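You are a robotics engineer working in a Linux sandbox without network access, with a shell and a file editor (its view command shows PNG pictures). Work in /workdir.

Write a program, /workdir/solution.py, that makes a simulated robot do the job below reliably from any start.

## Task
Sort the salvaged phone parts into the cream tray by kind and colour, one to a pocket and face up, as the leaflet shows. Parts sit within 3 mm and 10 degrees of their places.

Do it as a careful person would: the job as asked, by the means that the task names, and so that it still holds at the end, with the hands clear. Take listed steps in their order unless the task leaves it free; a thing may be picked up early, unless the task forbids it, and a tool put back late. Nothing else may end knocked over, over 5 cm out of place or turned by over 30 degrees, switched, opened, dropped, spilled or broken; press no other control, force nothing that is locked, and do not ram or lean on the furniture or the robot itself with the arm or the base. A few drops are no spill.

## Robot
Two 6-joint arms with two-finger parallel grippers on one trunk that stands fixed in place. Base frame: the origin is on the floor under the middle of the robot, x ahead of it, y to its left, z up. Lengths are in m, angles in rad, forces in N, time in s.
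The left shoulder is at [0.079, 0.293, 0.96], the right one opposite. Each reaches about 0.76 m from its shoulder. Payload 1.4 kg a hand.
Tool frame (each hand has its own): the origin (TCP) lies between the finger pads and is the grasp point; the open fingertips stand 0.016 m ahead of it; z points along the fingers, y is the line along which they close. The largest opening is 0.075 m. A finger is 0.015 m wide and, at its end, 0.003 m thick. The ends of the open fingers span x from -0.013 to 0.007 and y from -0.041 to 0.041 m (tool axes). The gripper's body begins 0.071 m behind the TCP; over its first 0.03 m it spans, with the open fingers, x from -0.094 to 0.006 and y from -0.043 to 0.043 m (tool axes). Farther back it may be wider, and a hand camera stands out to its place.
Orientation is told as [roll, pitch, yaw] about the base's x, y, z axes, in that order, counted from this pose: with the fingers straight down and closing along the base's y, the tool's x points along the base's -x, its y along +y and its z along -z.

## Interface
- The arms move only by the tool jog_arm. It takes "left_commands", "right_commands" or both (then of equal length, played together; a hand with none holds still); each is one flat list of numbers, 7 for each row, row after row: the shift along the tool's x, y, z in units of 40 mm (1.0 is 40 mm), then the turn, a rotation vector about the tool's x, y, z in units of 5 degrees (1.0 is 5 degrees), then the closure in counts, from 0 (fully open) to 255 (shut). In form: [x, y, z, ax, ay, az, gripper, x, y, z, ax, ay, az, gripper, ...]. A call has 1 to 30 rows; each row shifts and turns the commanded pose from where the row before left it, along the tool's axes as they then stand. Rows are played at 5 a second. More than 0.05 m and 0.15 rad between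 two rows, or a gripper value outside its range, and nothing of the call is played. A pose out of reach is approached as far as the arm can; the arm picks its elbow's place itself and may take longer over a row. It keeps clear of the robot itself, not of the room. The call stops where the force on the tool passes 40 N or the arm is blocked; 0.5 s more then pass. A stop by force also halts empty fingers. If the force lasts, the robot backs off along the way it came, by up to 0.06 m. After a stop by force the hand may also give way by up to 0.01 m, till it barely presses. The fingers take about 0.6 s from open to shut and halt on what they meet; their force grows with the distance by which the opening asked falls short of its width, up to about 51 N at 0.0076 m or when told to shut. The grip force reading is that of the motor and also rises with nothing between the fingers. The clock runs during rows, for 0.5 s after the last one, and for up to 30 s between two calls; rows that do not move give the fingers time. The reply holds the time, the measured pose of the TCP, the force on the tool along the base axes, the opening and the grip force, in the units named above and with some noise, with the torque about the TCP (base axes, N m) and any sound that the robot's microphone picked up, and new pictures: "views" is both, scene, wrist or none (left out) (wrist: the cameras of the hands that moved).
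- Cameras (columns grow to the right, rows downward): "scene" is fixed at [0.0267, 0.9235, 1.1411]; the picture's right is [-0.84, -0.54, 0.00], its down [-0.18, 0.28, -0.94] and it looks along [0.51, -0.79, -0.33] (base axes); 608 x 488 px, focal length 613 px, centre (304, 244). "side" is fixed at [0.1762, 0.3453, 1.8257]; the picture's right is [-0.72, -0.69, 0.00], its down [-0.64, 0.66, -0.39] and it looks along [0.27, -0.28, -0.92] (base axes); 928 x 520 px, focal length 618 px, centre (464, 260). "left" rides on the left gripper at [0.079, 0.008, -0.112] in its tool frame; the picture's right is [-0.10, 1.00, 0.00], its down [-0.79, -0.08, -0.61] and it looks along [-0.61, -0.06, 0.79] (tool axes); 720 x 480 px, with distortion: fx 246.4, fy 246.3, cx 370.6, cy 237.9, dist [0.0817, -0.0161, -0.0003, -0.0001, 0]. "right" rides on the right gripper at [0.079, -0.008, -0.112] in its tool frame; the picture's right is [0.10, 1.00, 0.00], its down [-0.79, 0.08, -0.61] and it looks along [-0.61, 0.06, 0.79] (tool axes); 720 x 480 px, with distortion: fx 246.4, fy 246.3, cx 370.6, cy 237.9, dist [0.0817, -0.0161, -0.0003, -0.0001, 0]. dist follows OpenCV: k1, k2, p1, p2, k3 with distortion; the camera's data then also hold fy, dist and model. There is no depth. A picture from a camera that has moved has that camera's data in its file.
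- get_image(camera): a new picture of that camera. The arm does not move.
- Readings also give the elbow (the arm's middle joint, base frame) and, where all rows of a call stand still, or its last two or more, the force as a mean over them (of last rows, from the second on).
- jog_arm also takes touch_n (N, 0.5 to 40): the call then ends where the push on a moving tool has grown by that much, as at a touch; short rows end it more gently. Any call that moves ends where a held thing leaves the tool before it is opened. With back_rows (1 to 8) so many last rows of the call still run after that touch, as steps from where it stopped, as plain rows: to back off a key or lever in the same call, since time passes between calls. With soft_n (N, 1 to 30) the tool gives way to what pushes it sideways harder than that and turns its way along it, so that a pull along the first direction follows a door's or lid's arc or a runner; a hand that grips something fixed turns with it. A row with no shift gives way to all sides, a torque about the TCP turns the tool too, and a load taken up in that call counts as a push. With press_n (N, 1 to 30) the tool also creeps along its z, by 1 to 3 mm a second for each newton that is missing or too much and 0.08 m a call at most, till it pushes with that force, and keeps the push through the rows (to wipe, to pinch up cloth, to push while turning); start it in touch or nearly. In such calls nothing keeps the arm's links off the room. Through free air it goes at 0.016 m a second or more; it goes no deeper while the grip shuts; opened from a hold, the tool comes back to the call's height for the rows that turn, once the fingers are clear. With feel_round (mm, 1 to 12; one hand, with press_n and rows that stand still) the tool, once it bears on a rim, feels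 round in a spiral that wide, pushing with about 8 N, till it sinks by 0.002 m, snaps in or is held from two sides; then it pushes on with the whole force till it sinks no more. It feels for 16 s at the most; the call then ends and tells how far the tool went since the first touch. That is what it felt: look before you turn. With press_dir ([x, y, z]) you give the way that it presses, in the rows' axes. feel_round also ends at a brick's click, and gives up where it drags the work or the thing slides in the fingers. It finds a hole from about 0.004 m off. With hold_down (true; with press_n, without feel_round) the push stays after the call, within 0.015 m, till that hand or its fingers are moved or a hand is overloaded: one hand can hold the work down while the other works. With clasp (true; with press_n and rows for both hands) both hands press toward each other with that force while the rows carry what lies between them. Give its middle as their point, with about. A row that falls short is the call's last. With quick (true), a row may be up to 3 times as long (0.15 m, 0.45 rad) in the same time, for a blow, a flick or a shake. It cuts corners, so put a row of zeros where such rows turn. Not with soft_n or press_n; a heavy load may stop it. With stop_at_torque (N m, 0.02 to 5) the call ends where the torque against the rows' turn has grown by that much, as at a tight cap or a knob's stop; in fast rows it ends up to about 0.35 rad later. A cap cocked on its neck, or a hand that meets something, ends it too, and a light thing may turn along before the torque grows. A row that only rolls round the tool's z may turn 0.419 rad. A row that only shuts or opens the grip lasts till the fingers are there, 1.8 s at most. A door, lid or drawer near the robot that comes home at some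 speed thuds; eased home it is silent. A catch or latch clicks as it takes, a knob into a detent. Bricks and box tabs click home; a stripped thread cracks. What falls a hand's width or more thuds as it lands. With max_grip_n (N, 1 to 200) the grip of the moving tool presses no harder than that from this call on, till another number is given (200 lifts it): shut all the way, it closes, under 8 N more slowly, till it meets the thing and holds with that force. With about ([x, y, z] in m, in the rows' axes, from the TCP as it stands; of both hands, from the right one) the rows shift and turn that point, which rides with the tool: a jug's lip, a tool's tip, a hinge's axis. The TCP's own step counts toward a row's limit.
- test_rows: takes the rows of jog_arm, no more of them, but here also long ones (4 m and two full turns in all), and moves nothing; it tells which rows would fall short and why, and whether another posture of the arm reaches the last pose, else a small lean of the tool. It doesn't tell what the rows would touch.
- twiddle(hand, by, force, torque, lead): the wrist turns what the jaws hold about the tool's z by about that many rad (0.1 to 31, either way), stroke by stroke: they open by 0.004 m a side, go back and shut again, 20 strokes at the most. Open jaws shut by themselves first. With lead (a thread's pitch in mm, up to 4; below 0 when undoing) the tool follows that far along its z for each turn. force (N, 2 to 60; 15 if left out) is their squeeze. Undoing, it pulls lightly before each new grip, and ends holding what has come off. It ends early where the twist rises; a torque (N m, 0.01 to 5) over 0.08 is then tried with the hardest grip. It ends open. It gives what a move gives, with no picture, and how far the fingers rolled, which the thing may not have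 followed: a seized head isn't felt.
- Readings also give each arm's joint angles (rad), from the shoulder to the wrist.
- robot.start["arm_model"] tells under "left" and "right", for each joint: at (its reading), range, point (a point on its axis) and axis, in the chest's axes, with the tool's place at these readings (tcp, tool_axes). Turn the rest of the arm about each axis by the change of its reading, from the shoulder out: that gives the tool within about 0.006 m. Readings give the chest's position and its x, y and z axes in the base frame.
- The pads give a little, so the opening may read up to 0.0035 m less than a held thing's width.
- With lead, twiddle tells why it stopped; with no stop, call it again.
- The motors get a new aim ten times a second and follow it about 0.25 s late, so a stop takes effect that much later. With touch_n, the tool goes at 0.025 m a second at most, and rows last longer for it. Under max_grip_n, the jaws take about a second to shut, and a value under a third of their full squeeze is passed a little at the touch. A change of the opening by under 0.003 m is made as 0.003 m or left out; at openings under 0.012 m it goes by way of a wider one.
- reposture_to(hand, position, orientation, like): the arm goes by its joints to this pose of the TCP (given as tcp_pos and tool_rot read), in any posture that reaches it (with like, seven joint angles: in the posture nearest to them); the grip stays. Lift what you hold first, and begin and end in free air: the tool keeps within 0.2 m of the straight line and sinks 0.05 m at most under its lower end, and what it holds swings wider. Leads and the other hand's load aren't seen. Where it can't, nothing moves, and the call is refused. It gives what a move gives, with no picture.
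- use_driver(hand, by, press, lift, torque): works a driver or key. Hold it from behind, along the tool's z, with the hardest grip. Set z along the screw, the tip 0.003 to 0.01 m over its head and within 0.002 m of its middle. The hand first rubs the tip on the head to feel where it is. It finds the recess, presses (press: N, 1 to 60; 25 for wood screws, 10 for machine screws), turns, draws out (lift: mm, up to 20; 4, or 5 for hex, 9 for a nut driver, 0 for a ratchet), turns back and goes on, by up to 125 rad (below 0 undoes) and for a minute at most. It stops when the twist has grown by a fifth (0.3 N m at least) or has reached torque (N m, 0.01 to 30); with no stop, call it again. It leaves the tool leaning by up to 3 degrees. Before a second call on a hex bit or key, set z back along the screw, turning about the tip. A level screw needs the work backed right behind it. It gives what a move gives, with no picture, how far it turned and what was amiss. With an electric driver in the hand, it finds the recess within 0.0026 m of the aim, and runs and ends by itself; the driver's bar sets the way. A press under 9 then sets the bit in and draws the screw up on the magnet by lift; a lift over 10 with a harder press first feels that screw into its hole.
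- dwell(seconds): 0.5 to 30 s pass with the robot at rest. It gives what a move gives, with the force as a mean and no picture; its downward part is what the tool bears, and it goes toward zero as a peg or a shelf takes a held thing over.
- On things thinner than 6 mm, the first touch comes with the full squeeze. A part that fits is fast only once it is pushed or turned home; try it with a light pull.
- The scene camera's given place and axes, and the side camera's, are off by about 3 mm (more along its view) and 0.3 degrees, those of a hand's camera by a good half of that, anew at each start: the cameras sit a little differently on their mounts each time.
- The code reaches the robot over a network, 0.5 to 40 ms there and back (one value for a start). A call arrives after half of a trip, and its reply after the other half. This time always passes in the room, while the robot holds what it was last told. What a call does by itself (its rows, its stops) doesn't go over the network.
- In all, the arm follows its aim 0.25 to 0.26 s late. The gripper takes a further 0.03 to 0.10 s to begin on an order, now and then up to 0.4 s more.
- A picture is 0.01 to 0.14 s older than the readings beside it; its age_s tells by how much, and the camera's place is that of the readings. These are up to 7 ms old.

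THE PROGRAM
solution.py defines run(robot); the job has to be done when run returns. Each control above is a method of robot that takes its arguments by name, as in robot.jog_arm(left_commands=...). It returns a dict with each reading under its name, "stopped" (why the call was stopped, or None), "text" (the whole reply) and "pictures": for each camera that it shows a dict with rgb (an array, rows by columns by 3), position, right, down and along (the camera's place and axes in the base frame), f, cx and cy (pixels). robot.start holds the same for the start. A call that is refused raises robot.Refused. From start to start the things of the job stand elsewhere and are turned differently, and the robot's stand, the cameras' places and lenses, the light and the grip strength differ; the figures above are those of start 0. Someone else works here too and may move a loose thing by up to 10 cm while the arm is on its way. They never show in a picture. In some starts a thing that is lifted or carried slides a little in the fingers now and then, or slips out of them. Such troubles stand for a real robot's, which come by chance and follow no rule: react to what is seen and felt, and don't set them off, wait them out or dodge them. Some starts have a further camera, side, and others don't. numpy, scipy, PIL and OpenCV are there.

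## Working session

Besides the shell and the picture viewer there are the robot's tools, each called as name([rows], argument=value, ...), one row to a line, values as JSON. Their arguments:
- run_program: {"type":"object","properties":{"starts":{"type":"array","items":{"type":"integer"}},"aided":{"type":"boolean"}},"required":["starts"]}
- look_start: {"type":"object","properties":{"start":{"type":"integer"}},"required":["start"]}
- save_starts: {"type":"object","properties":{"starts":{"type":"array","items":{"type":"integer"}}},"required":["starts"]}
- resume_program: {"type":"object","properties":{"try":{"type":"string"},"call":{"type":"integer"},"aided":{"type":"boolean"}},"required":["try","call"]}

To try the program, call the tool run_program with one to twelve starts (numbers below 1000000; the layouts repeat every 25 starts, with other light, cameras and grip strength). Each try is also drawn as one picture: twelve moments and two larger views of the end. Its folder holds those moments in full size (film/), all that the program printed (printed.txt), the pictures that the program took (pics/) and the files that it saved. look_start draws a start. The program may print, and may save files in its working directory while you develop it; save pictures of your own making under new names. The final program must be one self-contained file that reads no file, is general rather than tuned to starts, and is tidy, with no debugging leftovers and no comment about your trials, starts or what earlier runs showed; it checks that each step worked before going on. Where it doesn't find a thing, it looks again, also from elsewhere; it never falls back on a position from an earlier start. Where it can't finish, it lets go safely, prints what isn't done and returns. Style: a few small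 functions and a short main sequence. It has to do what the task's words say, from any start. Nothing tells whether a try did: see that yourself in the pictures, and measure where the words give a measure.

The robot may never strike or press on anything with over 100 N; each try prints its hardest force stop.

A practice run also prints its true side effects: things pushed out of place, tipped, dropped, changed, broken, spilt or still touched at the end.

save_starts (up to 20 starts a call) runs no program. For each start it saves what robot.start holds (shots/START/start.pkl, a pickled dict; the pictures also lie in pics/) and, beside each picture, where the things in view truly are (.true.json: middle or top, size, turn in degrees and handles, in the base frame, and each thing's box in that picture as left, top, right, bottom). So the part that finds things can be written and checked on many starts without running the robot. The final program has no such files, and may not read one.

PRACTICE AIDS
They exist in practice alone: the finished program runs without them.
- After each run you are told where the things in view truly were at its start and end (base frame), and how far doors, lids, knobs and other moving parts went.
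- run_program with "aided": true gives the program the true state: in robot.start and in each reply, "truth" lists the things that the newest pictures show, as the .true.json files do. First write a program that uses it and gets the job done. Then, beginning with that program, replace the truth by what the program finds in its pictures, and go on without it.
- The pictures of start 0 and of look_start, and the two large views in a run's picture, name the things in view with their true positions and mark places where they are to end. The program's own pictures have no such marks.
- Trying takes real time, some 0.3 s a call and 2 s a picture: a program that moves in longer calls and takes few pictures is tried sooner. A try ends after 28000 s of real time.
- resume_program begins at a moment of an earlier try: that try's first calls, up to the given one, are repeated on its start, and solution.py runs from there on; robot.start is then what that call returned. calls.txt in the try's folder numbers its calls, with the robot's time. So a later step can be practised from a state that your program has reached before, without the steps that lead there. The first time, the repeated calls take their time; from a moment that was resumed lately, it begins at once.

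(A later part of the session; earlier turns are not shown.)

View /workdir/dev/m1.png

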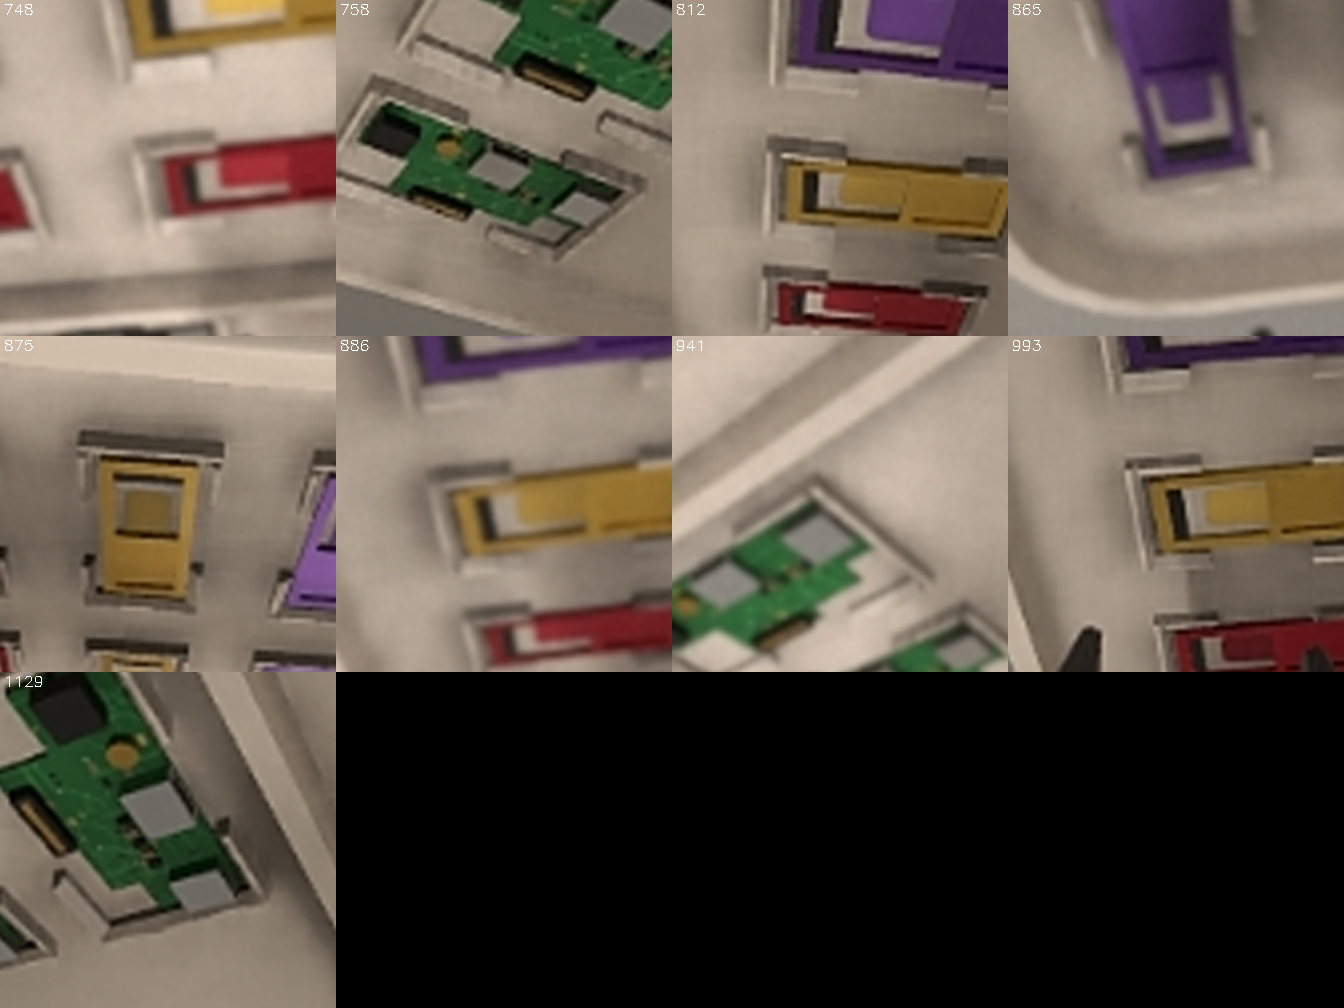

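```bash
cd /workdir/dev; wc -l p[0-9]_*.py log.py; cat p1_geometry.py p2_vision.py
```

```text
  198 p1_geometry.py
  237 p2_vision.py
   43 p3_tray.py
  216 p4_arm.py
  106 p5_scene.py
  103 p6_plan.py
  312 p7_moves.py
  122 log.py
 1337 total
"""Sorts the phone parts into the tray. All places are told from the middle of the tray's floor, where it is first seen."""
from copy import copy
from dataclasses import dataclass, replace
from itertools import product

import cv2
import numpy as np
from scipy.optimize import linprog
from scipy.spatial.transform import Rotation

MM = 1e-3
norm, inv = np.linalg.norm, np.linalg.inv


# ---------------------------------------------------------------- geometry

def unit(v):
    return v / (norm(v, axis=-1, keepdims=True) + 1e-12)


def turn(v):
    return Rotation.from_rotvec(v).as_matrix()


def pose(p, R=np.eye(3)):
    T = np.eye(4)
    T[:3, :3], T[:3, 3] = R, p
    return T


def level(p, yaw=0.0):
    return pose(p, turn([0, 0, yaw]))


def heading(T):
    return np.arctan2(-T[0, 1], T[1, 1])


def flattened(T, z=0):
    return level([*T[:2, 3], z], heading(T))


def apply(T, P):
    return P @ T[:3, :3].T + T[:3, 3]


def moved(T, d):
    return pose(T[:3, 3] + d[:3], turn(d[3:]) @ T[:3, :3])


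def raised(T, dz):
    return pose([0, 0, dz]) @ T


def diff(A, B):
    return np.r_[(A - B)[:3, 3], Rotation.from_matrix(A[:3, :3] @ B[:3, :3].T).as_rotvec()]


def gap(A, B):
    return norm((A - B)[:2, 3])


def rect(x0, x1, y0, y1):
    return np.array([(x0, y0), (x1, y0), (x1, y1), (x0, y1)], float)


def disc(r, x=0, y=0, n=16):
    a = (np.arange(n) + 0.5) * 2 * np.pi / n
    return np.c_[x + r * np.cos(a), y + r * np.sin(a)]


def rounded(x, y, r):
    corners = disc(r, n=24)
    return corners + np.sign(corners) * [x - r, y - r]


def edges(poly, z, inside=(0, 0, 0), depth=0, style=0, step=2.0):
    """Edge points of a polygon in mm: place, tangent, depth of the side below, style, and how the colour inside differs, if known."""
    rows = []
    for a, b, step in zip(poly, np.roll(poly, -1, 0), np.resize(step, len(poly))):
        n = max(1, int(norm(b - a) / step))
        rows += [[*(a + (b - a) * (i + 0.5) / n) * MM, z * MM, *(b - a) / norm(b - a), 0, depth * MM, style, *inside] for i in range(n)]
    return np.array(rows)


def placed(T, E):
    return np.c_[apply(T, E[:, :3]), E[:, 3:6] @ T[:3, :3].T, E[:, 6:]]


def cells(P):
    """The index of points in a map of the whole table."""
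    return tuple(np.clip(np.rint(P[..., :2] / MM).astype(int) + np.array(MAP) // 2, 0, np.array(MAP) - 1).T)


def paint(canvas, poly, T, value):
    """Fills a polygon (mm, in the frame T) on a map with a pixel for each mm and the origin at its middle."""
    xy = (poly @ T[:2, :2].T + T[:2, 3] / MM + np.array(canvas.shape) // 2)[:, ::-1]
    return cv2.fillPoly(canvas, [(xy * 16).round().astype(np.int32)], float(value), shift=4)


# ---------------------------------------------------------------- the things on the table (sizes in mm)

@dataclass(eq=False)
class Kind:
    name: str
    size: tuple
    edges: np.ndarray
    mark: np.ndarray  # the edges of what is printed in its pocket
    face: float  # the height of the face that is looked for, with its tinted shape, the holes in that, and spots to take its colour from
    tinted: np.ndarray
    holes: tuple
    spots: np.ndarray
    hues: dict = None  # log red / green and log blue / green
    symmetry: int = 1
    grip_at: tuple = (0, 0)  # where to take it by its ends, and by its sides
    tips: tuple = (-2.5, 0.8)  # the best and the greatest height of the fingertips over its underside


PLATE = np.array([(-11.5, -19.8), (-8.5, -22), (2, -22), (2, -12), (11.5, -12), (11.5, 3.7), (8, 3.7), (8, 15), (3, 15), (3, 22), (-11.5, 22)])
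SHIELD, PORT, WINDOW = rect(-10.6, -2.3, 13.8, 21.7), rect(-11.5, -4.1, -4.5, 4.5), rect(-5.4, 5.4, -15.4, 1.2)
LINE, FACING, DYED = 1, 2, 3  # styles of edge: a printed line, one that shows only from its own side, the end of the part's own colour
DARK, LIGHT, GOLD, LENS = (-0.6, -0.6, -0.5), (0.6, 0.6, 0.5), (0.9, 0.4, -0.3), (-0.3, 0.3, 1.1)
DYES = {'red': (0.91, 0.27, 0.32), 'yellow': (0.77, 0.59, 0.24), 'purple': (0.6, 0.39, 0.7)}
BOARD = Kind('board', (23, 44, 3.2),
             np.vstack([edges(PLATE, 0.7, DARK, 0.7), edges(SHIELD, 2.9), edges(PORT, 3.1),
                        edges(disc(2.2, -7.4, -9.5, 8), 2.2, GOLD), edges(rect(7.9, 9.5, -8.3, 2.3), 2.4, GOLD, step=2.5)]),
             edges(rect(-5.72, 5.72, -10.95, 10.95), 0, DARK, step=3.7), 1, PLATE, (SHIELD, PORT),
             np.array([*product((2, 4), range(-9, 14, 3)), *product((-6, -8), (7, 9, 11))]),
             {'blue': (-0.38, 0.3), 'green': (-0.5, -0.48), 'black': (0.02, -0.04)}, grip_at=(-3.5, -4))
HOLDER = Kind('holder', (15, 36, 2),
              np.vstack([edges(rect(-7.3, 7.3, -18, 18), 1.5, depth=1.5, style=DYED, step=[1.2, 2.5]),
                         edges(WINDOW[::-1], 1.5, depth=1.5, style=DYED, step=[1.5, 2.5]), edges(rect(-4.5, 4.5, -15.4, -13), 1, DARK, step=[1.5, 2.5])[7:13]]),
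              edges(rect(-3.8, 3.8, -8.95, 8.95), 0, DARK, step=3.5), 1.5, rect(-7.3, 7.3, -18, 18), (WINDOW,),
              np.array([*product((-6, 6), range(-16, 17, 4)), *product((-3, 0, 3), (-16.7, 3, 9, 16))]), {'red': (1.02, 0.1), 'yellow': (0.21, -0.72), 'purple': (0.34, 0.5)})
BEZEL = Kind('bezel', (32, 32, 3),
             np.vstack([edges(rounded(16, 16, 8.2), 2.3, depth=2.3), edges(disc(9.5, n=24), 3, DARK), edges(disc(3.7, n=10), 3, LENS)]),
             edges(disc(7.44), 0, style=LINE), 3, disc(9.5), (), disc(13.5), symmetry=4)
MODULE = Kind('module', (14, 14, 7.5),
              np.vstack([edges(rect(-6.9, 6.9, -6.9, 6.9), 6, depth=6), edges(rect(-6.4, 6.4, -6.4, 6.4), 6, LIGHT, style=FACING),
                         edges(rect(-7, 7, -7, 7), 0.8, -np.array(GOLD), style=FACING), edges(disc(4.7), 7.3, DARK), edges(disc(2.1, n=10), 7.3, LENS)]),
              edges(disc(2.8), 0, style=LINE), 7.2, disc(1.9), (), disc(6.2), symmetry=4, tips=(2.5, 4))


@dataclass(eq=False)
class Part:
    """A part where it lies, or as a pocket is to hold it. T is the middle of its underside."""
    kind: Kind
    colour: str
    T: np.ndarray
    trust: float = 1

    def __str__(self):
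        return self.kind.name if self.kind.symmetry > 1 else f'{self.colour} {self.kind.name}'

    @property
    def edges(self):
        E = self.kind.edges.copy()
        E[E[:, 7] == DYED, 8:] = DYES.get(self.colour, 0)
        return E

    def outline(self, margin=0):
        x, y = np.array(self.kind.size[:2]) / 2 + margin
        return rounded(x, y, 2 + margin + 6 * (self.kind is BEZEL))

    def layer(self, z, margin=0, step=0.7):
        """A grid of points over the part, z mm above its underside."""
        x, y = (np.linspace(-half, half, int(2 * half / step) + 2) for half in np.array(self.kind.size[:2]) / 2 + margin)
        return np.stack(np.meshgrid(x, y, z), -1).reshape(-1, 3) * MM

    def touches(self, other, margin):
        a, b = ((part.outline(margin / 2) @ part.T[:2, :2].T + part.T[:2, 3] / MM).astype(np.float32) for part in (self, other))
        return cv2.intersectConvexConvex(a, b)[0] > 0

    def like(self, other):
        return self.kind is other.kind and self.colour == other.colour

    def fills(self, pocket):
        twist = abs((heading(inv(pocket.T) @ self.T) * self.kind.symmetry + np.pi) % (2 * np.pi) - np.pi) / self.kind.symmetry
        square = twist < 0.14 or self.kind is MODULE  # a module's turn is hard to see, but twisted it can't get down between the walls
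        return self.like(pocket) and square and gap(self.T, pocket.T) < 0.0021 and self.T[2, 3] < 0.0014 and self.T[2, 2] > 0.997

    def hides(self, other):
        """Whether other is only another sighting of this part, or of a piece of it."""
        if other.kind is MODULE:
            return gap(self.T, other.T) < 0.013 and (self.kind is MODULE or other.trust < self.trust / 2)
        return gap(self.T, other.T) < (0.012 if other.trust > 0.7 * self.trust else 0.031) and (self.kind is not MODULE or other.kind is BEZEL)


POCKETS = [Part(kind, colour, pose([x * MM, y * MM, 0])) for kind, colour, x, y in (
    [(BOARD, c, x, y) for c, y in (('blue', 100.3), ('green', 0), ('black', -100.3)) for x in (86.9, 47.8)]
    + [(HOLDER, c, x, y) for c, x in (('red', -7.35), ('yellow', -42.45), ('purple', -77.55)) for y in (-65.2, -124.35)]
    + [(BEZEL, 'black', x, y) for x in (-17.4, -68.55) for y in (43.1, -3.05)]
    + [(MODULE, 'black', x, y) for x in (-17.4, -68.55) for y in (135.5, 97.3)])]
TABLE, MAT_TOP, RIB_TOP, WALL = -7 * MM, -4 * MM, 3 * MM, 3 * MM
MAP = (641, 1201)
RIM, FLOOR = rounded(114.5, 173.5, 30), rounded(102, 160, 18)
DIVIDERS = [rect(18, 24.5, -165, 165), rect(-108, 20, 70, 76.5), rect(-108, 20, -35.5, -29)]
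MAT, RIBS = rounded(160, 95, 12), [rect(-148, 156, y - 9, y + 9) for y in (-46, 46)]


# ---------------------------------------------------------------- pictures

def finger_edges(width):
    lines = np.array([[(-11, 0.05, 9.3), (-26, 0.45, -7.5)], [(6.3, 3.9, 9), (6.3, 7.6, -11)], [(6.3, 10.3, -19), (6.3, 19.6, -41)]]) * MM
    return np.array([[*(a + (b - a) * t), *(b - a) / norm(b - a), 0, 0, 0, 0, 0] for side in (1, -1)
                     for a, b in (lines + [0, width / 2, 0]) * [1, side, 1] for t in np.linspace(0, 1, 12)])


def gripper_hulls(width):
    finger = np.array([(7, 0, 16), (7, 4, 16), (-8, 0, 15), (7, 9, -14), (-30, 0, -14)]) * MM
    root = np.array([(7, 0, -14), (7, 9, -14), (-30, 0, -14), (7, 26, -57), (7, 26, -75), (-60, 0, -45), (-60, 0, -75), (7, 0, -75)]) * MM
    body = np.array(list(product((12, -94), (-50, 50), (-70, -150)))) * MM
    return [(h + [0, width / 2, 0]) * [1, s, 1] for h in (finger, root) for s in (1, -1)] + [body]


def sample(img, uv):
    uv = uv.astype(np.float32)
    return cv2.remap(img, uv[..., 0], uv[..., 1], cv2.INTER_CUBIC if img.dtype == np.float32 else cv2.INTER_NEAREST)


class View:
    """A hand camera's picture, with its pose T and a mask of what the gripper leaves free."""

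    def __init__(self, picture, mount=None, width=0):
        axes = np.array([picture[k] for k in ('right', 'down', 'along')]).T
        self.lens, self.T = picture, pose(picture['position'], Rotation.from_matrix(axes).as_matrix())
        self.img = cv2.GaussianBlur(picture['rgb'].astype(np.float32), (0, 0), 0.6)
        self.placed, self.free = False, np.ones(self.img.shape[:2], np.uint8)
        for hull in gripper_hulls(width) if mount is not None else []:
            cv2.fillConvexPoly(self.free, cv2.convexHull(self.pixels(hull, mount).round().astype(np.int32)), 0)
        self.free = cv2.erode(self.free, np.ones((3, 3)), borderValue=0)

    def pixels(self, P, T=None):
        T = self.T if T is None else T
        q = (P - T[:3, 3]) @ T[:3, :3]
        x, y = np.moveaxis(q[..., :2] / np.maximum(q[..., 2:], 1e-2), -1, 0)
        k1, k2, p1, p2, _ = self.lens['dist']
        r2 = np.minimum(x * x + y * y, 3.6)
        d = 1 + k1 * r2 + k2 * r2 * r2
        x, y = x * d + 2 * p1 * x * y + p2 * (r2 + 2 * x * x), y * d + p1 * (r2 + 2 * y * y) + 2 * p2 * x * y
        return np.stack([self.lens['f'] * x + self.lens['cx'], self.lens['fy'] * y + self.lens['cy']], -1)

    def shows(self, E):
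        """Which of these points are in sight."""
        return sample(self.free, self.pixels(E[None, :, :3]))[0] > 0

    def steepness(self, P):
        """The sine of the angle at which the camera looks down on points."""
        sight = self.T[:3, 3] - P
        return sight[..., 2] / norm(sight, axis=-1)

    def shows_well(self, part):
        return self.shows(placed(part.T, part.kind.edges)).mean() > 0.85 and self.steepness(part.T[:3, 3]) > 0.42

    def from_above(self, middle, shape):
        """The picture as a map of the level plane through middle, a pixel to the mm, and where that map is of use."""
        xs, ys = ((np.arange(n) - n // 2) * MM for n in shape)
        P = middle + np.stack(np.broadcast_arrays(xs[:, None], ys, 0), -1)
        uv = self.pixels(P)
        return np.maximum(sample(self.img, uv), 0), sample(self.free, uv) * (norm(P - self.T[:3, 3], axis=2) < 0.3)

    def profiles(self, E, T, shifts):
        """Edge strength across each visible model edge, and how far a change of T shifts that edge."""
        P, t = E[:, :3].copy(), E[:, 3:6]
        sight = apply(inv(T), self.T[:3, 3]) - P
        facing = (sight * np.cross(t, [0, 0, 1])).sum(1) / norm(sight, axis=1)
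        P[:, 2] -= (facing > 0) * E[:, 6]
        P = apply(T, P)
        uv = self.pixels(P)
        D = np.stack([self.pixels(P + step) - uv for step in np.eye(3) * 1e-5], 2) * 1e5
        n = unit(np.einsum('ijk,ik->ij', D, t @ T[:3, :3].T)[:, ::-1] * [1, -1])
        g = np.einsum('ij,ijk->ik', n, D)
        across = np.arange(shifts[0] - 2, shifts[-1] + 2.1, 0.5)
        colours = sample(self.img, uv[:, None] + across[:, None] * n[:, None])
        step, outside = colours[:, 5:-3] - colours[:, 3:-5], unit(colours[:, :3].mean(1) + 1)
        dye = unit(E[:, 8:] - outside * (E[:, 8:] * outside).sum(1, keepdims=True))  # a contrast that is blind to shadows on the ground
        contrast = np.where(E[:, 7:8] == DYED, 2.2 * dye - 0.22 * outside, E[:, 8:])
        step = np.where(E[:, 8:].any(1)[:, None], np.einsum('ijk,ik->ij', step, contrast), norm(step, axis=2))
        line = (colours[:, 8:] + colours[:, :-8] - 2 * colours[:, 4:-4]).mean(2)
        seen = (sample(self.free, uv[None])[0] > 0) & ((E[:, 7] != FACING) | (facing > 0.2))
        return np.maximum(np.where(E[:, 7:8] == LINE, line, step), 0)[seen], np.c_[g, np.cross(P - T[:3, 3], g)][seen]


def search(S, J, shifts, sigma):
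    """The change of pose, sampled within about sigma, that puts the most edges on strong ones."""
    S, best, dice = S / (S + 30), np.zeros(6), np.random.default_rng(0)
    for spread in (1.3, 0.5, 0.25, 0.12):
        D = best + dice.normal(size=(800, 6)) * sigma * spread
        D[0] = best
        k = np.clip((D @ J.T - shifts[0]) * 2 + 0.5, 0, len(shifts) - 1).astype(int)
        best = D[(S[np.arange(len(S)), k].mean(1) - 0.002 * ((D / sigma) ** 2).sum(1)).argmax()]
    return best


def nearest_peaks(S, shifts):
    peaks = np.where((S[:, 1:-1] >= S[:, 2:]) & (S[:, 1:-1] > S[:, :-2]), S[:, 1:-1], 0)
    i, k = np.arange(len(S)), (peaks * np.exp(-(shifts[1:-1] / shifts[-1]) ** 2)).argmax(1)
    a, b, c = S[i, k], S[i, k + 1], S[i, k + 2]
    return shifts[k + 1] + 0.25 * np.clip((a - c) / np.minimum(a - 2 * b + c, -1e-6), -1, 1), np.clip((peaks[i, k] - 6) / 14, 0, 1)


def fit(E, prior, views, sigma, reaches=(8, 3, 2, 1.5)):
    """Moves an edge model onto the pictures. Gives its pose, the share of edges that agree, and the information matrix."""
    T, sigma = prior, np.array(sigma)
    stiffness = np.diag(sigma ** -2)
    for reach in reaches:
        shifts = np.arange(-reach, reach + 0.1, 0.5)
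        S, J = (np.vstack(a) for a in zip(*[view.profiles(E, T, shifts) for view in views]))
        if len(S) < 8:
            return prior, 0, np.zeros((6, 6))
        if reach > 4:
            T = moved(T, search(S, J, shifts, sigma))
            continue
        e, weight = nearest_peaks(S, shifts)
        d = np.zeros(6)
        for scale in (0.6, 0.4, 0.3, 0.25):
            w = weight / (1 + ((e - J @ d) / (scale * reach)) ** 2) ** 2 / 0.5 ** 2
            H = J.T @ (w[:, None] * J)
            d = np.linalg.solve(H + stiffness, J.T @ (w * e) - stiffness @ diff(T, prior))
        T = moved(T, d)
    return T, (weight * np.exp(-((e - J @ d) / 0.7) ** 2)).sum() / max(len(S), 20), H


# ---------------------------------------------------------------- finding things

LYING, RESTING = [0.002, 0.002, 0.002, 0.05, 0.05, 0.12], [0.001, 0.001, 0.0008, 0.02, 0.02, 0.1]


def matches(feature, valid, poly, holes, yaws, least):
    """Poses on a map at which the feature is high in a shape and low around it, with their correlation, the best first."""
    half, scores = int(norm(poly, axis=1).max() + 4), []
    feature, valid = (cv2.copyMakeBorder(m.astype(np.float32), *[half] * 4, cv2.BORDER_CONSTANT) for m in (feature, valid))
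    for yaw in yaws:
        T = level([0, 0, 0], yaw)
        shape = paint(np.zeros((2 * half + 1,) * 2, np.float32), poly, T, 1)
        window = cv2.dilate(shape, np.ones((7, 7)))
        for hole in holes:
            paint(shape, hole, T, 0)
        n = window.sum()
        shape = (shape - shape.sum() / n) * window
        both, mean, square = (cv2.matchTemplate(m, t / n, cv2.TM_CCORR) for m, t in ((feature, shape), (feature, window), (feature ** 2, window)))
        scores.append(both / np.sqrt((square - mean ** 2 + 0.02) * (shape ** 2).sum() / n))
    best, which = np.max(scores, 0) * valid[half:-half, half:-half], np.argmax(scores, 0)
    peaks = np.argwhere((best == cv2.dilate(best, np.ones((13, 13)))) & (best > least))
    return [(level([*(p - np.array(best.shape) // 2) * MM, 0], yaws[which[*p]]), best[*p]) for p in sorted(peaks, key=lambda p: -best[*p])]


def colour_of(kind, T, view):
    """The colour of a part of this kind that lies face up at T, or None if the picture shows something else there."""
    def logs(spots):
        return np.log(np.maximum(sample(view.img, view.pixels(apply(T, np.c_[spots, [kind.face] * len(spots)] * MM))[None])[0], 0) + 12)
    if kind.hues:
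        seen = logs(kind.spots)
        votes = {colour: (norm(seen[:, ::2] - seen[:, 1:2] - hue, axis=1) < 0.14 + 0.3 * norm(hue)).mean() for colour, hue in kind.hues.items()}
        return max(votes, key=votes.get) if max(votes.values()) > 0.2 else None
    lens, ring, body = (np.percentile(logs(kind.spots * r), share, 0) for r, share in ((0.14, 50), (0.52, 30), (1, 60)))
    return 'black' if (lens - ring) @ [-0.5, -0.5, 1] > 0.08 and (body - ring).mean() > 0.35 else None


def slid(T, eye, z):
    """The pose that the eye sees in the same direction at the height z."""
    return pose(eye + (T[:3, 3] - eye) * (z - eye[2]) / (T[2, 3] - eye[2]), T[:3, :3])


def resting(part, T, ground):
    """The pose in which a part at T comes to rest on the ground."""
    P = part.layer(0, -1.2, 2.5) @ T[:3, :3].T
    *slope, z = linprog([0, 0, 1], -np.c_[P[:, :2], np.ones(len(P))], -ground[cells(P + T[:3, 3])], bounds=(-0.8, 0.8)).x
    R = Rotation.align_vectors([[*-np.array(slope), 1]], [T[:3, 2]])[0].as_matrix()
    return pose([*T[:2, 3], z], R @ T[:3, :3])


def refit(part, T, like, view, sigma):
    """Fits a part from the height and tilt of the pose like, with its face where the picture shows that of T."""
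    face = np.array([0, 0, part.kind.face * MM])
    T = slid(pose(apply(T, face), like[:3, :3]), view.T[:3, 3], apply(like, face)[2]) @ pose(-face)
    return fit(part.edges, T, [view], sigma, (5, 3, 2, 1.5))[:2]


def tumbled(part, T, view):
    """The best fit for a part that may lie aslant on something unknown."""
    tilts = [(0, 0), *disc(0.35, n=6), *disc(0.7, n=10)]
    likes = [pose([0, 0, z], turn([*tilt, 0]) @ turn([0, 0, heading(T) + yaw]))
             for z, tilt, yaw in product((-0.002, 0.004), tilts, (0, 0.8) if part.kind is MODULE else (0,))]
    best = max((refit(part, T, like, view, [0.002] * 3 + [0.1, 0.1, 0.25]) for like in likes), key=lambda f: f[1])[0]
    return max((refit(part, best, raised(best, dz), view, LYING) for dz in (-0.003, 0, 0.003)), key=lambda f: f[1])


def locate(part, view, ground, spread, enough):
    """A part's pose near part.T and the share of its edges that agree. It rests on the ground, unless not enough of them agree with that."""
    T = fit(part.edges, part.T, [view], [spread, spread, 0.001, 0.02, 0.02, 0.1], (max(5, spread * 3000), 5, 3, 2, 1.5))[0]
    rests = [resting(part, moved(T, [*shift, 0, 0, 0, 0]), ground) for shift in [(0, 0), *disc(0.003, n=6), *disc(0.007, n=8)]]
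    firsts = [refit(part, T, rest, view, RESTING)[0] for rest in {tuple(np.rint(rest[2] * [12, 12, 0, 700])): rest for rest in rests}.values()]
    best = max((refit(part, S, resting(part, S, ground), view, RESTING) for S in firsts), key=lambda f: f[1] + 0.06 * (f[0][2, 2] > 0.999))
    free = tumbled(part, T, view) if best[1] < enough else best
    return free if free[1] > max(best[1] + 0.12, 0.56) else best


def find_parts(view, ground):
    """The parts that a picture seems to show, each with how well its shape matched."""
    eye, found = view.T[:3, 3], []
    middle = np.r_[eye[:2] + 0.1 * view.T[:2, 2], 0.003]
    img, valid = view.from_above(middle, (341, 421))
    red, green, blue = np.moveaxis(np.log(img + 12), 2, 0)
    features = ((BOARD, -blue, 0.38), (BOARD, 2 * red - 5.2 * green + 2.8 * blue, 0.38), (HOLDER, red - np.minimum(green, blue), 0.35),
                (BEZEL, -green, 0.38), (MODULE, 3 * blue - 1.5 * (red + green), 0.29))
    for kind, feature, least in features if valid.any() else ():
        feature = np.where(valid, feature - np.median(feature[valid > 0]), 0)
        for T, score in matches(feature, valid, kind.tinted, kind.holes, np.radians(np.arange(0, 360, 12)) if kind.hues else [0], least)[:30]:
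            T = pose(middle) @ T
            for _ in range(2):
                T = slid(T, eye, ground[cells(T[:3, 3])] + kind.face * MM)
            T = raised(T, -kind.face * MM)
            if view.shows_well(Part(kind, None, T)) and (colour := colour_of(kind, T, view)):
                starts = [T @ level([0, 0, 0], a) for a in np.radians([0, 180] if kind.hues else [0, 22, 45, 68])]
                T, share, _ = max((fit(Part(kind, colour, S).edges, S, [view], LYING, (5, 3, 2, 1.5)) for S in starts), key=lambda f: f[1])
                found += [(Part(kind, colour, T, share * score), score)] if share > 0.27 else []
    return sorted(found, key=lambda f: -f[0].trust)


def find_mat(views):
    """The pose of the blue mat in these pictures, or None."""
    total, count = np.zeros(MAP), np.zeros(MAP)
    for view in views:
        img, valid = view.from_above([0, 0, MAT_TOP], MAP)
        total, count = total + valid * np.log((img[..., 2] + 12) / (img[..., 0] + 12)), count + valid
    if not count.any():
        return None
    blueness = total / np.maximum(count, 1)
    blue = (blueness > np.percentile(blueness[count > 0], 35) + 0.3) & (count > 0)
    for outline in cv2.findContours(cv2.morphologyEx(blue.T.astype(np.uint8), cv2.MORPH_OPEN, np.ones((9, 9))), cv2.RETR_EXTERNAL, cv2.CHAIN_APPROX_SIMPLE)[0]:
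        a, b, c, _ = sorted((cv2.boxPoints(cv2.minAreaRect(outline)) - np.array(MAP) // 2) * MM, key=lambda p: p[0])
        if abs(norm(a - b) - 0.19) < 0.012 and norm(c - a) > 0.22:
            yaw = np.arctan((a - b)[0] / (b - a)[1])
            return level([*(a + b) / 2, 0], yaw) @ pose([0.16, 0, 0])
```

```bash
cd /workdir/dev; cat p3_tray.py p4_arm.py
```

```text
LABELS = {'blue': (-1.1, -0.6, -0.1), 'green': (-1, -0.4, -1), 'black': (-1.4, -1.3, -1.2),
          'red': (-0.2, -1.3, -1.1), 'yellow': (0, -0.2, -0.8), 'purple': (-0.5, -0.9, -0.1)}
MARKS = np.vstack([placed(pocket.T, pocket.kind.mark) for pocket in POCKETS])


def find_tray(view):
    """The tray's pose in a picture, from its coloured labels, or None."""
    tint = np.log((view.img + 8) / (cv2.medianBlur(view.lens['rgb'], 41) + 8.0))
    count, blobs, stats, centres = cv2.connectedComponentsWithStats((tint.min(2) < -0.45) * view.free)
    pairs = []
    for i in range(1, count):
        if 15 < stats[i, 4] < 1500:
            colour = np.median(tint[blobs == i], 0)
            name = max(LABELS, key=lambda c: colour @ LABELS[c] / norm(LABELS[c]))
            pairs += [(*pocket.T[:3, 3], *centres[i]) for pocket in POCKETS[:12] if pocket.colour == name]
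    if len(pairs) < 10:
        return None
    P, uv = np.hsplit(np.array(pairs), [3])
    K = np.array([[view.lens['f'], 0, view.lens['cx']], [0, view.lens['fy'], view.lens['cy']], [0, 0, 1]])
    dice, best = np.random.default_rng(0), (4, None)
    for _ in range(4000):
        pick = dice.choice(len(P), 3, replace=False)
        for r, t in zip(*cv2.solveP3P(P[pick], uv[pick], K, np.array(view.lens['dist']), cv2.SOLVEPNP_AP3P)[1:]):
            T = view.T @ pose(t.ravel(), turn(np.nan_to_num(r.ravel())))
            if np.trace(T[:3, :3]) > 2.93 and abs(T[2, 3]) < 0.06:
                best = max(best, (np.exp(-((view.pixels(apply(T, P)) - uv) ** 2).sum(1) / 9).sum(), T), key=lambda b: b[0])
    if best[1] is not None:
        T, share, _ = fit(MARKS, best[1], [view], [0.002] * 3 + [0.01] * 3, (6, 3, 2, 1.5))
        return T if share > 0.55 else None


def refind_tray(view, tray, pockets, landmarks):
    """The pose of a tray that has been shifted, from the dark labels and parts on its floor, or None."""
    img, valid = view.from_above(tray[:3, 3], (441, 561))
    brightness = np.log(img.min(2) + 25)
    feature = np.where(valid, np.minimum(brightness - cv2.medianBlur(np.uint8(brightness * 40), 61) / 40, 0), 0)
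    yaws = heading(tray) + np.radians(np.arange(-36, 37, 3))
    for T, _ in matches(feature, np.ones_like(valid), FLOOR, pockets, yaws, 0.02)[:3]:
        T, share, _ = fit(placed(inv(tray), landmarks), pose(tray[:3, 3]) @ T, [view], [0.003, 0.003, 0.001, 0.005, 0.005, 0.025], (12, 5, 3, 2, 1.5))
        if share > 0.48 and view.shows(placed(T @ inv(tray), landmarks)).sum() > 80:
            return flattened(T)


# ---------------------------------------------------------------- arms

JOINTS = [0, 1, 3, 4, 5, 6]
DOWN = np.diag([-1.0, 1.0, -1.0])
TIP, CAMERA = np.array([0.007, 0, 0.016]), np.array([0.079, 0, -0.112])  # the fingers' foremost corner and the camera, in the tool's frame
BULK = np.array([(x, y, z) for x, z in ((0.06, -0.15), (-0.1, -0.1)) for y in (-0.02, 0.02)])  # what comes nearest to the trunk
WIDE, GRIP_FORCE = 0.075, 12
LAG, SAG = np.array([4.5, 18.5, 8.5, 6, 7, 7]) / 1000, np.array([0, 4, 0, 1, 0, 0]) / 1000  # how far friction and weight keep each joint off its aim
SCATTER, BACKLASH = np.array([2, 3, 4.5, 3, 2.5, 2]) / 1000, 0.0033
# An arm's reading errors: six joint offsets, the hand's pose on the wrist, the size of the backlash, the place of the base.
ERROR_SIGMA = np.r_[[0.015] * 6, [0.005] * 3, [0.04] * 3, 0.4, 0.2, 0.2, 0.005]
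FOUND = 0.42  # the share of a model's edges that must agree with a picture
MODEL_NOISE = np.diag(np.square([0.0008] * 3 + [0.0035] * 3))


def hand(tip, yaw=0.0, lean=0.0):
    """The tool's pose with the fingertips at tip, pointing down and, by lean, ahead."""
    R = turn([0, 0, yaw]) @ turn([0, -lean, 0]) @ DOWN
    return pose(np.asarray(tip) - R @ TIP, R)


class Arm:
    """One arm. It learns from its camera where the hand truly is, and allows for friction when it moves."""

    def __init__(self, robot, side):
        self.robot, self.side, self.sign = robot, side, 1 if side == 'left' else -1
        model = robot.start['arm_model'][side]
        chest = pose(robot.start['chest position'], Rotation.from_matrix(np.array(robot.start['chest axes']).T).as_matrix())
        self.zero, self.limits = np.array(model['at'])[JOINTS], np.array(model['range'])[JOINTS]
        self.points, self.axes = apply(chest, np.array(model['point'])[JOINTS]), np.array(model['axis'])[JOINTS] @ chest[:3, :3].T
        self.axes /= norm(self.axes, axis=1, keepdims=True)
        self.tool = chest @ pose(model['tcp'], Rotation.from_matrix(np.array(model['tool_axes']).T).as_matrix())
        self.errors, self.doubt = np.r_[np.zeros(15), -0.727], np.diag(ERROR_SIGMA ** 2)
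        self.fix, self.slack, self.opening, self.q, self.parked = np.eye(4), 0.0, WIDE, self.zero, False
        self.read(robot.start)
        self.aim, self.steps, self.urge, self.mishaps = self.q, 0, np.zeros(6), []
        self.mount = self.given_mount = inv(self.forward(self.q)[0]) @ View(robot.start['pictures'][side]).T

    def forward(self, q):
        T, axes, points = np.eye(4), [], []
        for R, axis, point in zip(turn(self.axes * (q - self.zero)[:, None]), self.axes, self.points):
            axes.append(T[:3, :3] @ axis)
            points.append(apply(T, point))
            T = T @ pose(point - R @ point, R)
        T = T @ self.tool
        return T, np.hstack([np.cross(axes, T[:3, 3] - points), axes]).T

    def model(self, q, slack, errors):
        T, J = self.forward(q + errors[:6] + np.eye(6)[0] * slack * (1 + errors[12]))
        return pose(errors[13:]) @ T @ moved(np.eye(4), errors[6:12]), J

    def true(self, q):
        T, J = self.model(q, self.slack, self.errors)
        return self.fix @ T, J

    @property
    def T(self):
        return self.true(self.q)[0]

    @property
    def base(self):
        return self.errors[13:]

    def solve(self, T, place, q):
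        for _ in range(15):
            F, J = place(q)
            e = diff(T, F)
            if abs(e).max() < 2e-5:
                return q
            d = np.linalg.solve(J.T @ J + 1e-6 * np.eye(6), J.T @ e)
            q = np.clip(q + d / max(1, abs(d).max() / 0.7), *self.limits.T)

    def joints(self, T, margin=0.015):
        """The readings at which the hand is truly at T with the elbow bent, as a straight arm sways. None if out of reach."""
        dx, dy = (T[:3, 3] - self.base - self.points[0])[:2]
        azimuth = np.arctan2(dy, dx)
        q = self.solve(T, self.true, np.array([-azimuth, 0.8, 1.4, 0.5, 1.57, (heading(T) - azimuth + np.pi) % (2 * np.pi) - np.pi]))
        if q is not None and q[2] > 0.42 + 2 * margin and (abs(q - self.limits.mean(1)) < np.ptp(self.limits, axis=1) / 2 - margin).all():
            return q

    def strain(self, T):
        """How awkward a pose is: infinite near the leaflet or the trunk and out of reach, and higher where something went wrong before."""
        beyond = apply(T, TIP)[0] - 0.055
        near_leaflet = abs(T[1, 3]) < 0.25 and np.arcsin(T[0, 2]) < min(0.53, max(9 * beyond, 4 * beyond) - 0.02)
        if near_leaflet or (apply(T, BULK) - self.base)[:, 0].min() < 0.2 or (q := self.joints(T, 0.12)) is None:
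            return np.inf
        limits = (abs(2 * (q - self.limits.mean(1)) / np.ptp(self.limits, axis=1)) ** 4).sum() / 2
        return limits + 0.25 / (q[2] - 0.4) + sum(np.exp(-norm(diff(T, M) * [20, 20, 0, 4, 4, 4]) ** 2) * 0.7 for M in self.mishaps)

    def read(self, reply):
        T = pose(reply[self.side + '_tcp_pos'], Rotation.from_euler('xyz', reply[self.side + '_tool_rot']).as_matrix() @ DOWN)
        q = np.array(reply[self.side + '_joint angles'])[JOINTS]
        F, J = self.forward(q)
        weights = np.array([20, 20, 20, 4, 4, 4])
        q = q + np.linalg.lstsq(np.vstack([J * weights[:, None], np.eye(6)]), np.r_[diff(T, F) * weights, np.zeros(6)], rcond=None)[0]
        self.slack = np.clip(self.slack + self.q[0] - q[0], -BACKLASH, BACKLASH)
        self.q, self.width = q, reply[self.side + '_grip_width']

    def jog(self, steps, **options):
        rows = [float(v) for step in steps for v in (*step, 255 * (1 - self.opening / WIDE))]
        reply = self.robot.jog_arm(**{self.side + '_commands': rows}, views='none', **options)
        self.read(reply)
        if reply['stopped']:
            self.aim, self.steps = self.q, 0
        return not reply['stopped']

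    def drive(self, aim):
        """Takes the commanded pose to that of the joint angles aim, with an even rise or fall. False if the arm was stopped."""
        A, B = self.forward(self.aim)[0], self.forward(aim)[0]
        n = int(max(gap(A, B) / 0.03, abs(A - B)[2, 3] / 0.012, abs(aim - self.aim).sum() / 0.14)) + 1
        path = [self.forward(q)[0] for q in np.linspace(self.aim, aim, n + 1)]
        path = [raised(T, z - T[2, 3]) for T, z in zip(path, np.linspace(A[2, 3], B[2, 3], n + 1))]
        steps = [diff(inv(a) @ b, np.eye(4)) / ([0.04] * 3 + [np.radians(5)] * 3) for a, b in zip(path, path[1:] + [B])]
        self.aim = aim
        return all(self.jog(steps[i:i + 30]) for i in range(0, len(steps), 30))

    def step(self, change):
        """Turns the joints by change, allowing for their friction, and learns from the result where the robot's own aim lies."""
        way, before = np.sign(change) * (abs(change) > 0.001), self.q
        urge = np.maximum(self.urge * way, 0)
        if not self.drive(self.q + change + way * (LAG + urge) - SAG):
            return False
        turned = (self.q - before) * way > 0.001
        self.steps, self.urge = self.steps + 1, way * np.minimum(urge + 0.003, 0.018) * ~turned
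        self.aim = self.aim + turned * np.clip(self.q + way * LAG - SAG - self.aim, -0.02, 0.02) * max(0.12, 1 / (self.steps + 0.5))
        return True

    def miss(self, T):
        """From the fingertips' pose to theirs at T."""
        return diff(T @ pose(TIP), self.T @ pose(TIP))

    def go(self, T, within=0.008, tries=4):
        if gap(T, self.T) > 0.05:
            self.fix = np.eye(4)
        for _ in range(tries):
            q = self.joints(T)
            if q is None or not self.step(q - self.q):
                return False
            if norm(self.miss(T)[:3]) < within:
                return True
        return False

    def settle(self, T, within, depth, tries=16):
        """Creeps up on T, to within so much sideways and in height. As a joint that turns stops a little off, it turns few of them."""
        weights = 1 / np.array([within, within, depth, 0.05, 0.05, 0.045])
        for leeway in np.linspace(1, 1.7, tries):
            F, J = self.true(self.q)
            miss = self.miss(T) * weights
            if max(norm(miss[:2]), *abs(miss[2:])) < leeway:
                return True
            J = np.vstack([J[:3] + np.cross(J[3:].T, F[:3, :3] @ TIP).T, J[3:]]) * weights[:, None]
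            changes = [np.linalg.pinv(J * used) @ miss * used for used in list(product((0, 1), repeat=6))[1:]]
            if not self.step(min(changes, key=lambda d: norm(miss - J @ d) ** 2 + norm(J * (SCATTER * (d != 0) + 0.1 * abs(d))) ** 2 / 2)):
                break
        return False

    def shut(self):
        self.opening = 0
        self.jog([np.zeros(6)], max_grip_n=GRIP_FORCE)

    def open(self, by):
        self.opening = min(self.width + by, WIDE)
        self.jog([np.zeros(6)])

    def reckoned(self, view):
        return self.model(view.q, view.slack, self.errors)[0]

    def look(self):
        view = View(self.robot.get_image(camera=self.side)['pictures'][self.side], self.mount, self.width)
        q = self.solve(view.T @ inv(self.given_mount), self.forward, self.q)
        view.q, view.slack = self.q if q is None else q, self.slack
        view.T = self.fix @ self.reckoned(view) @ self.mount
        return view

    def find_fingers(self, view):
        """Sets where the camera sits on the hand, from the outlines of the open fingers."""
        bare = View(view.lens)
        bare.T = self.given_mount
        T, share, _ = fit(finger_edges(self.width), np.eye(4), [bare], [0.002] * 3 + [0.003] * 3, (9, 3, 2, 1.5))
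        if share > 0.6:
            view.T = view.T @ inv(self.mount) @ inv(T) @ self.given_mount
            self.mount = inv(T) @ self.given_mount
        return share > 0.6

    def sight(self, view, landmarks):
        """The hand's pose by the landmarks in a picture, the share of them that agree (None if few are in sight) and the information."""
        centre, steepness = pose((view.T @ inv(self.mount))[:3, 3]), view.steepness(landmarks[:, :3]) * view.shows(landmarks)
        landmarks = landmarks[steepness > np.clip(np.sort(steepness)[-80], 0.25, 0.4)]
        if len(landmarks) < 40:
            return None, None, None
        T, share, H = fit(placed(inv(centre), landmarks), centre, [view], [0.0025] * 3 + [0.008] * 3, (12, 5, 3, 2, 1.5))
        return centre @ inv(T) @ view.T @ inv(self.mount), share, H

    def learn(self, view, seen, H):
        """Updates the reading errors from a picture that showed the hand's pose with information H. False if they can't explain it."""
        noise, errors = inv(H + np.eye(6)) + MODEL_NOISE, self.errors
        for _ in range(4):
            F = self.model(view.q, view.slack, errors)[0]
            J = np.array([diff(self.model(view.q, view.slack, errors + d)[0], F) * 1e5 for d in np.eye(16) * 1e-5]).T
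            surprise, weight = diff(seen, F) + J @ (errors - self.errors), inv(J @ self.doubt @ J.T + noise)
            gain = self.doubt @ J.T @ weight
            before, errors = errors, self.errors + gain @ surprise
            if abs(errors - before).max() < 0.005:
                break
        if surprise @ weight @ surprise > 40:
            return False
        self.errors, self.doubt = errors, self.doubt - gain @ J @ self.doubt
        return True

    def adopt(self, view, seen, H):
        """Takes the hand's pose from a picture, as far as that tells it better than the readings."""
        F = self.reckoned(view)
        T = moved(F, np.linalg.solve(H + inv(MODEL_NOISE) / 2, H @ diff(seen, F)))
        view.T, self.fix = T @ self.mount, T @ inv(F)
```

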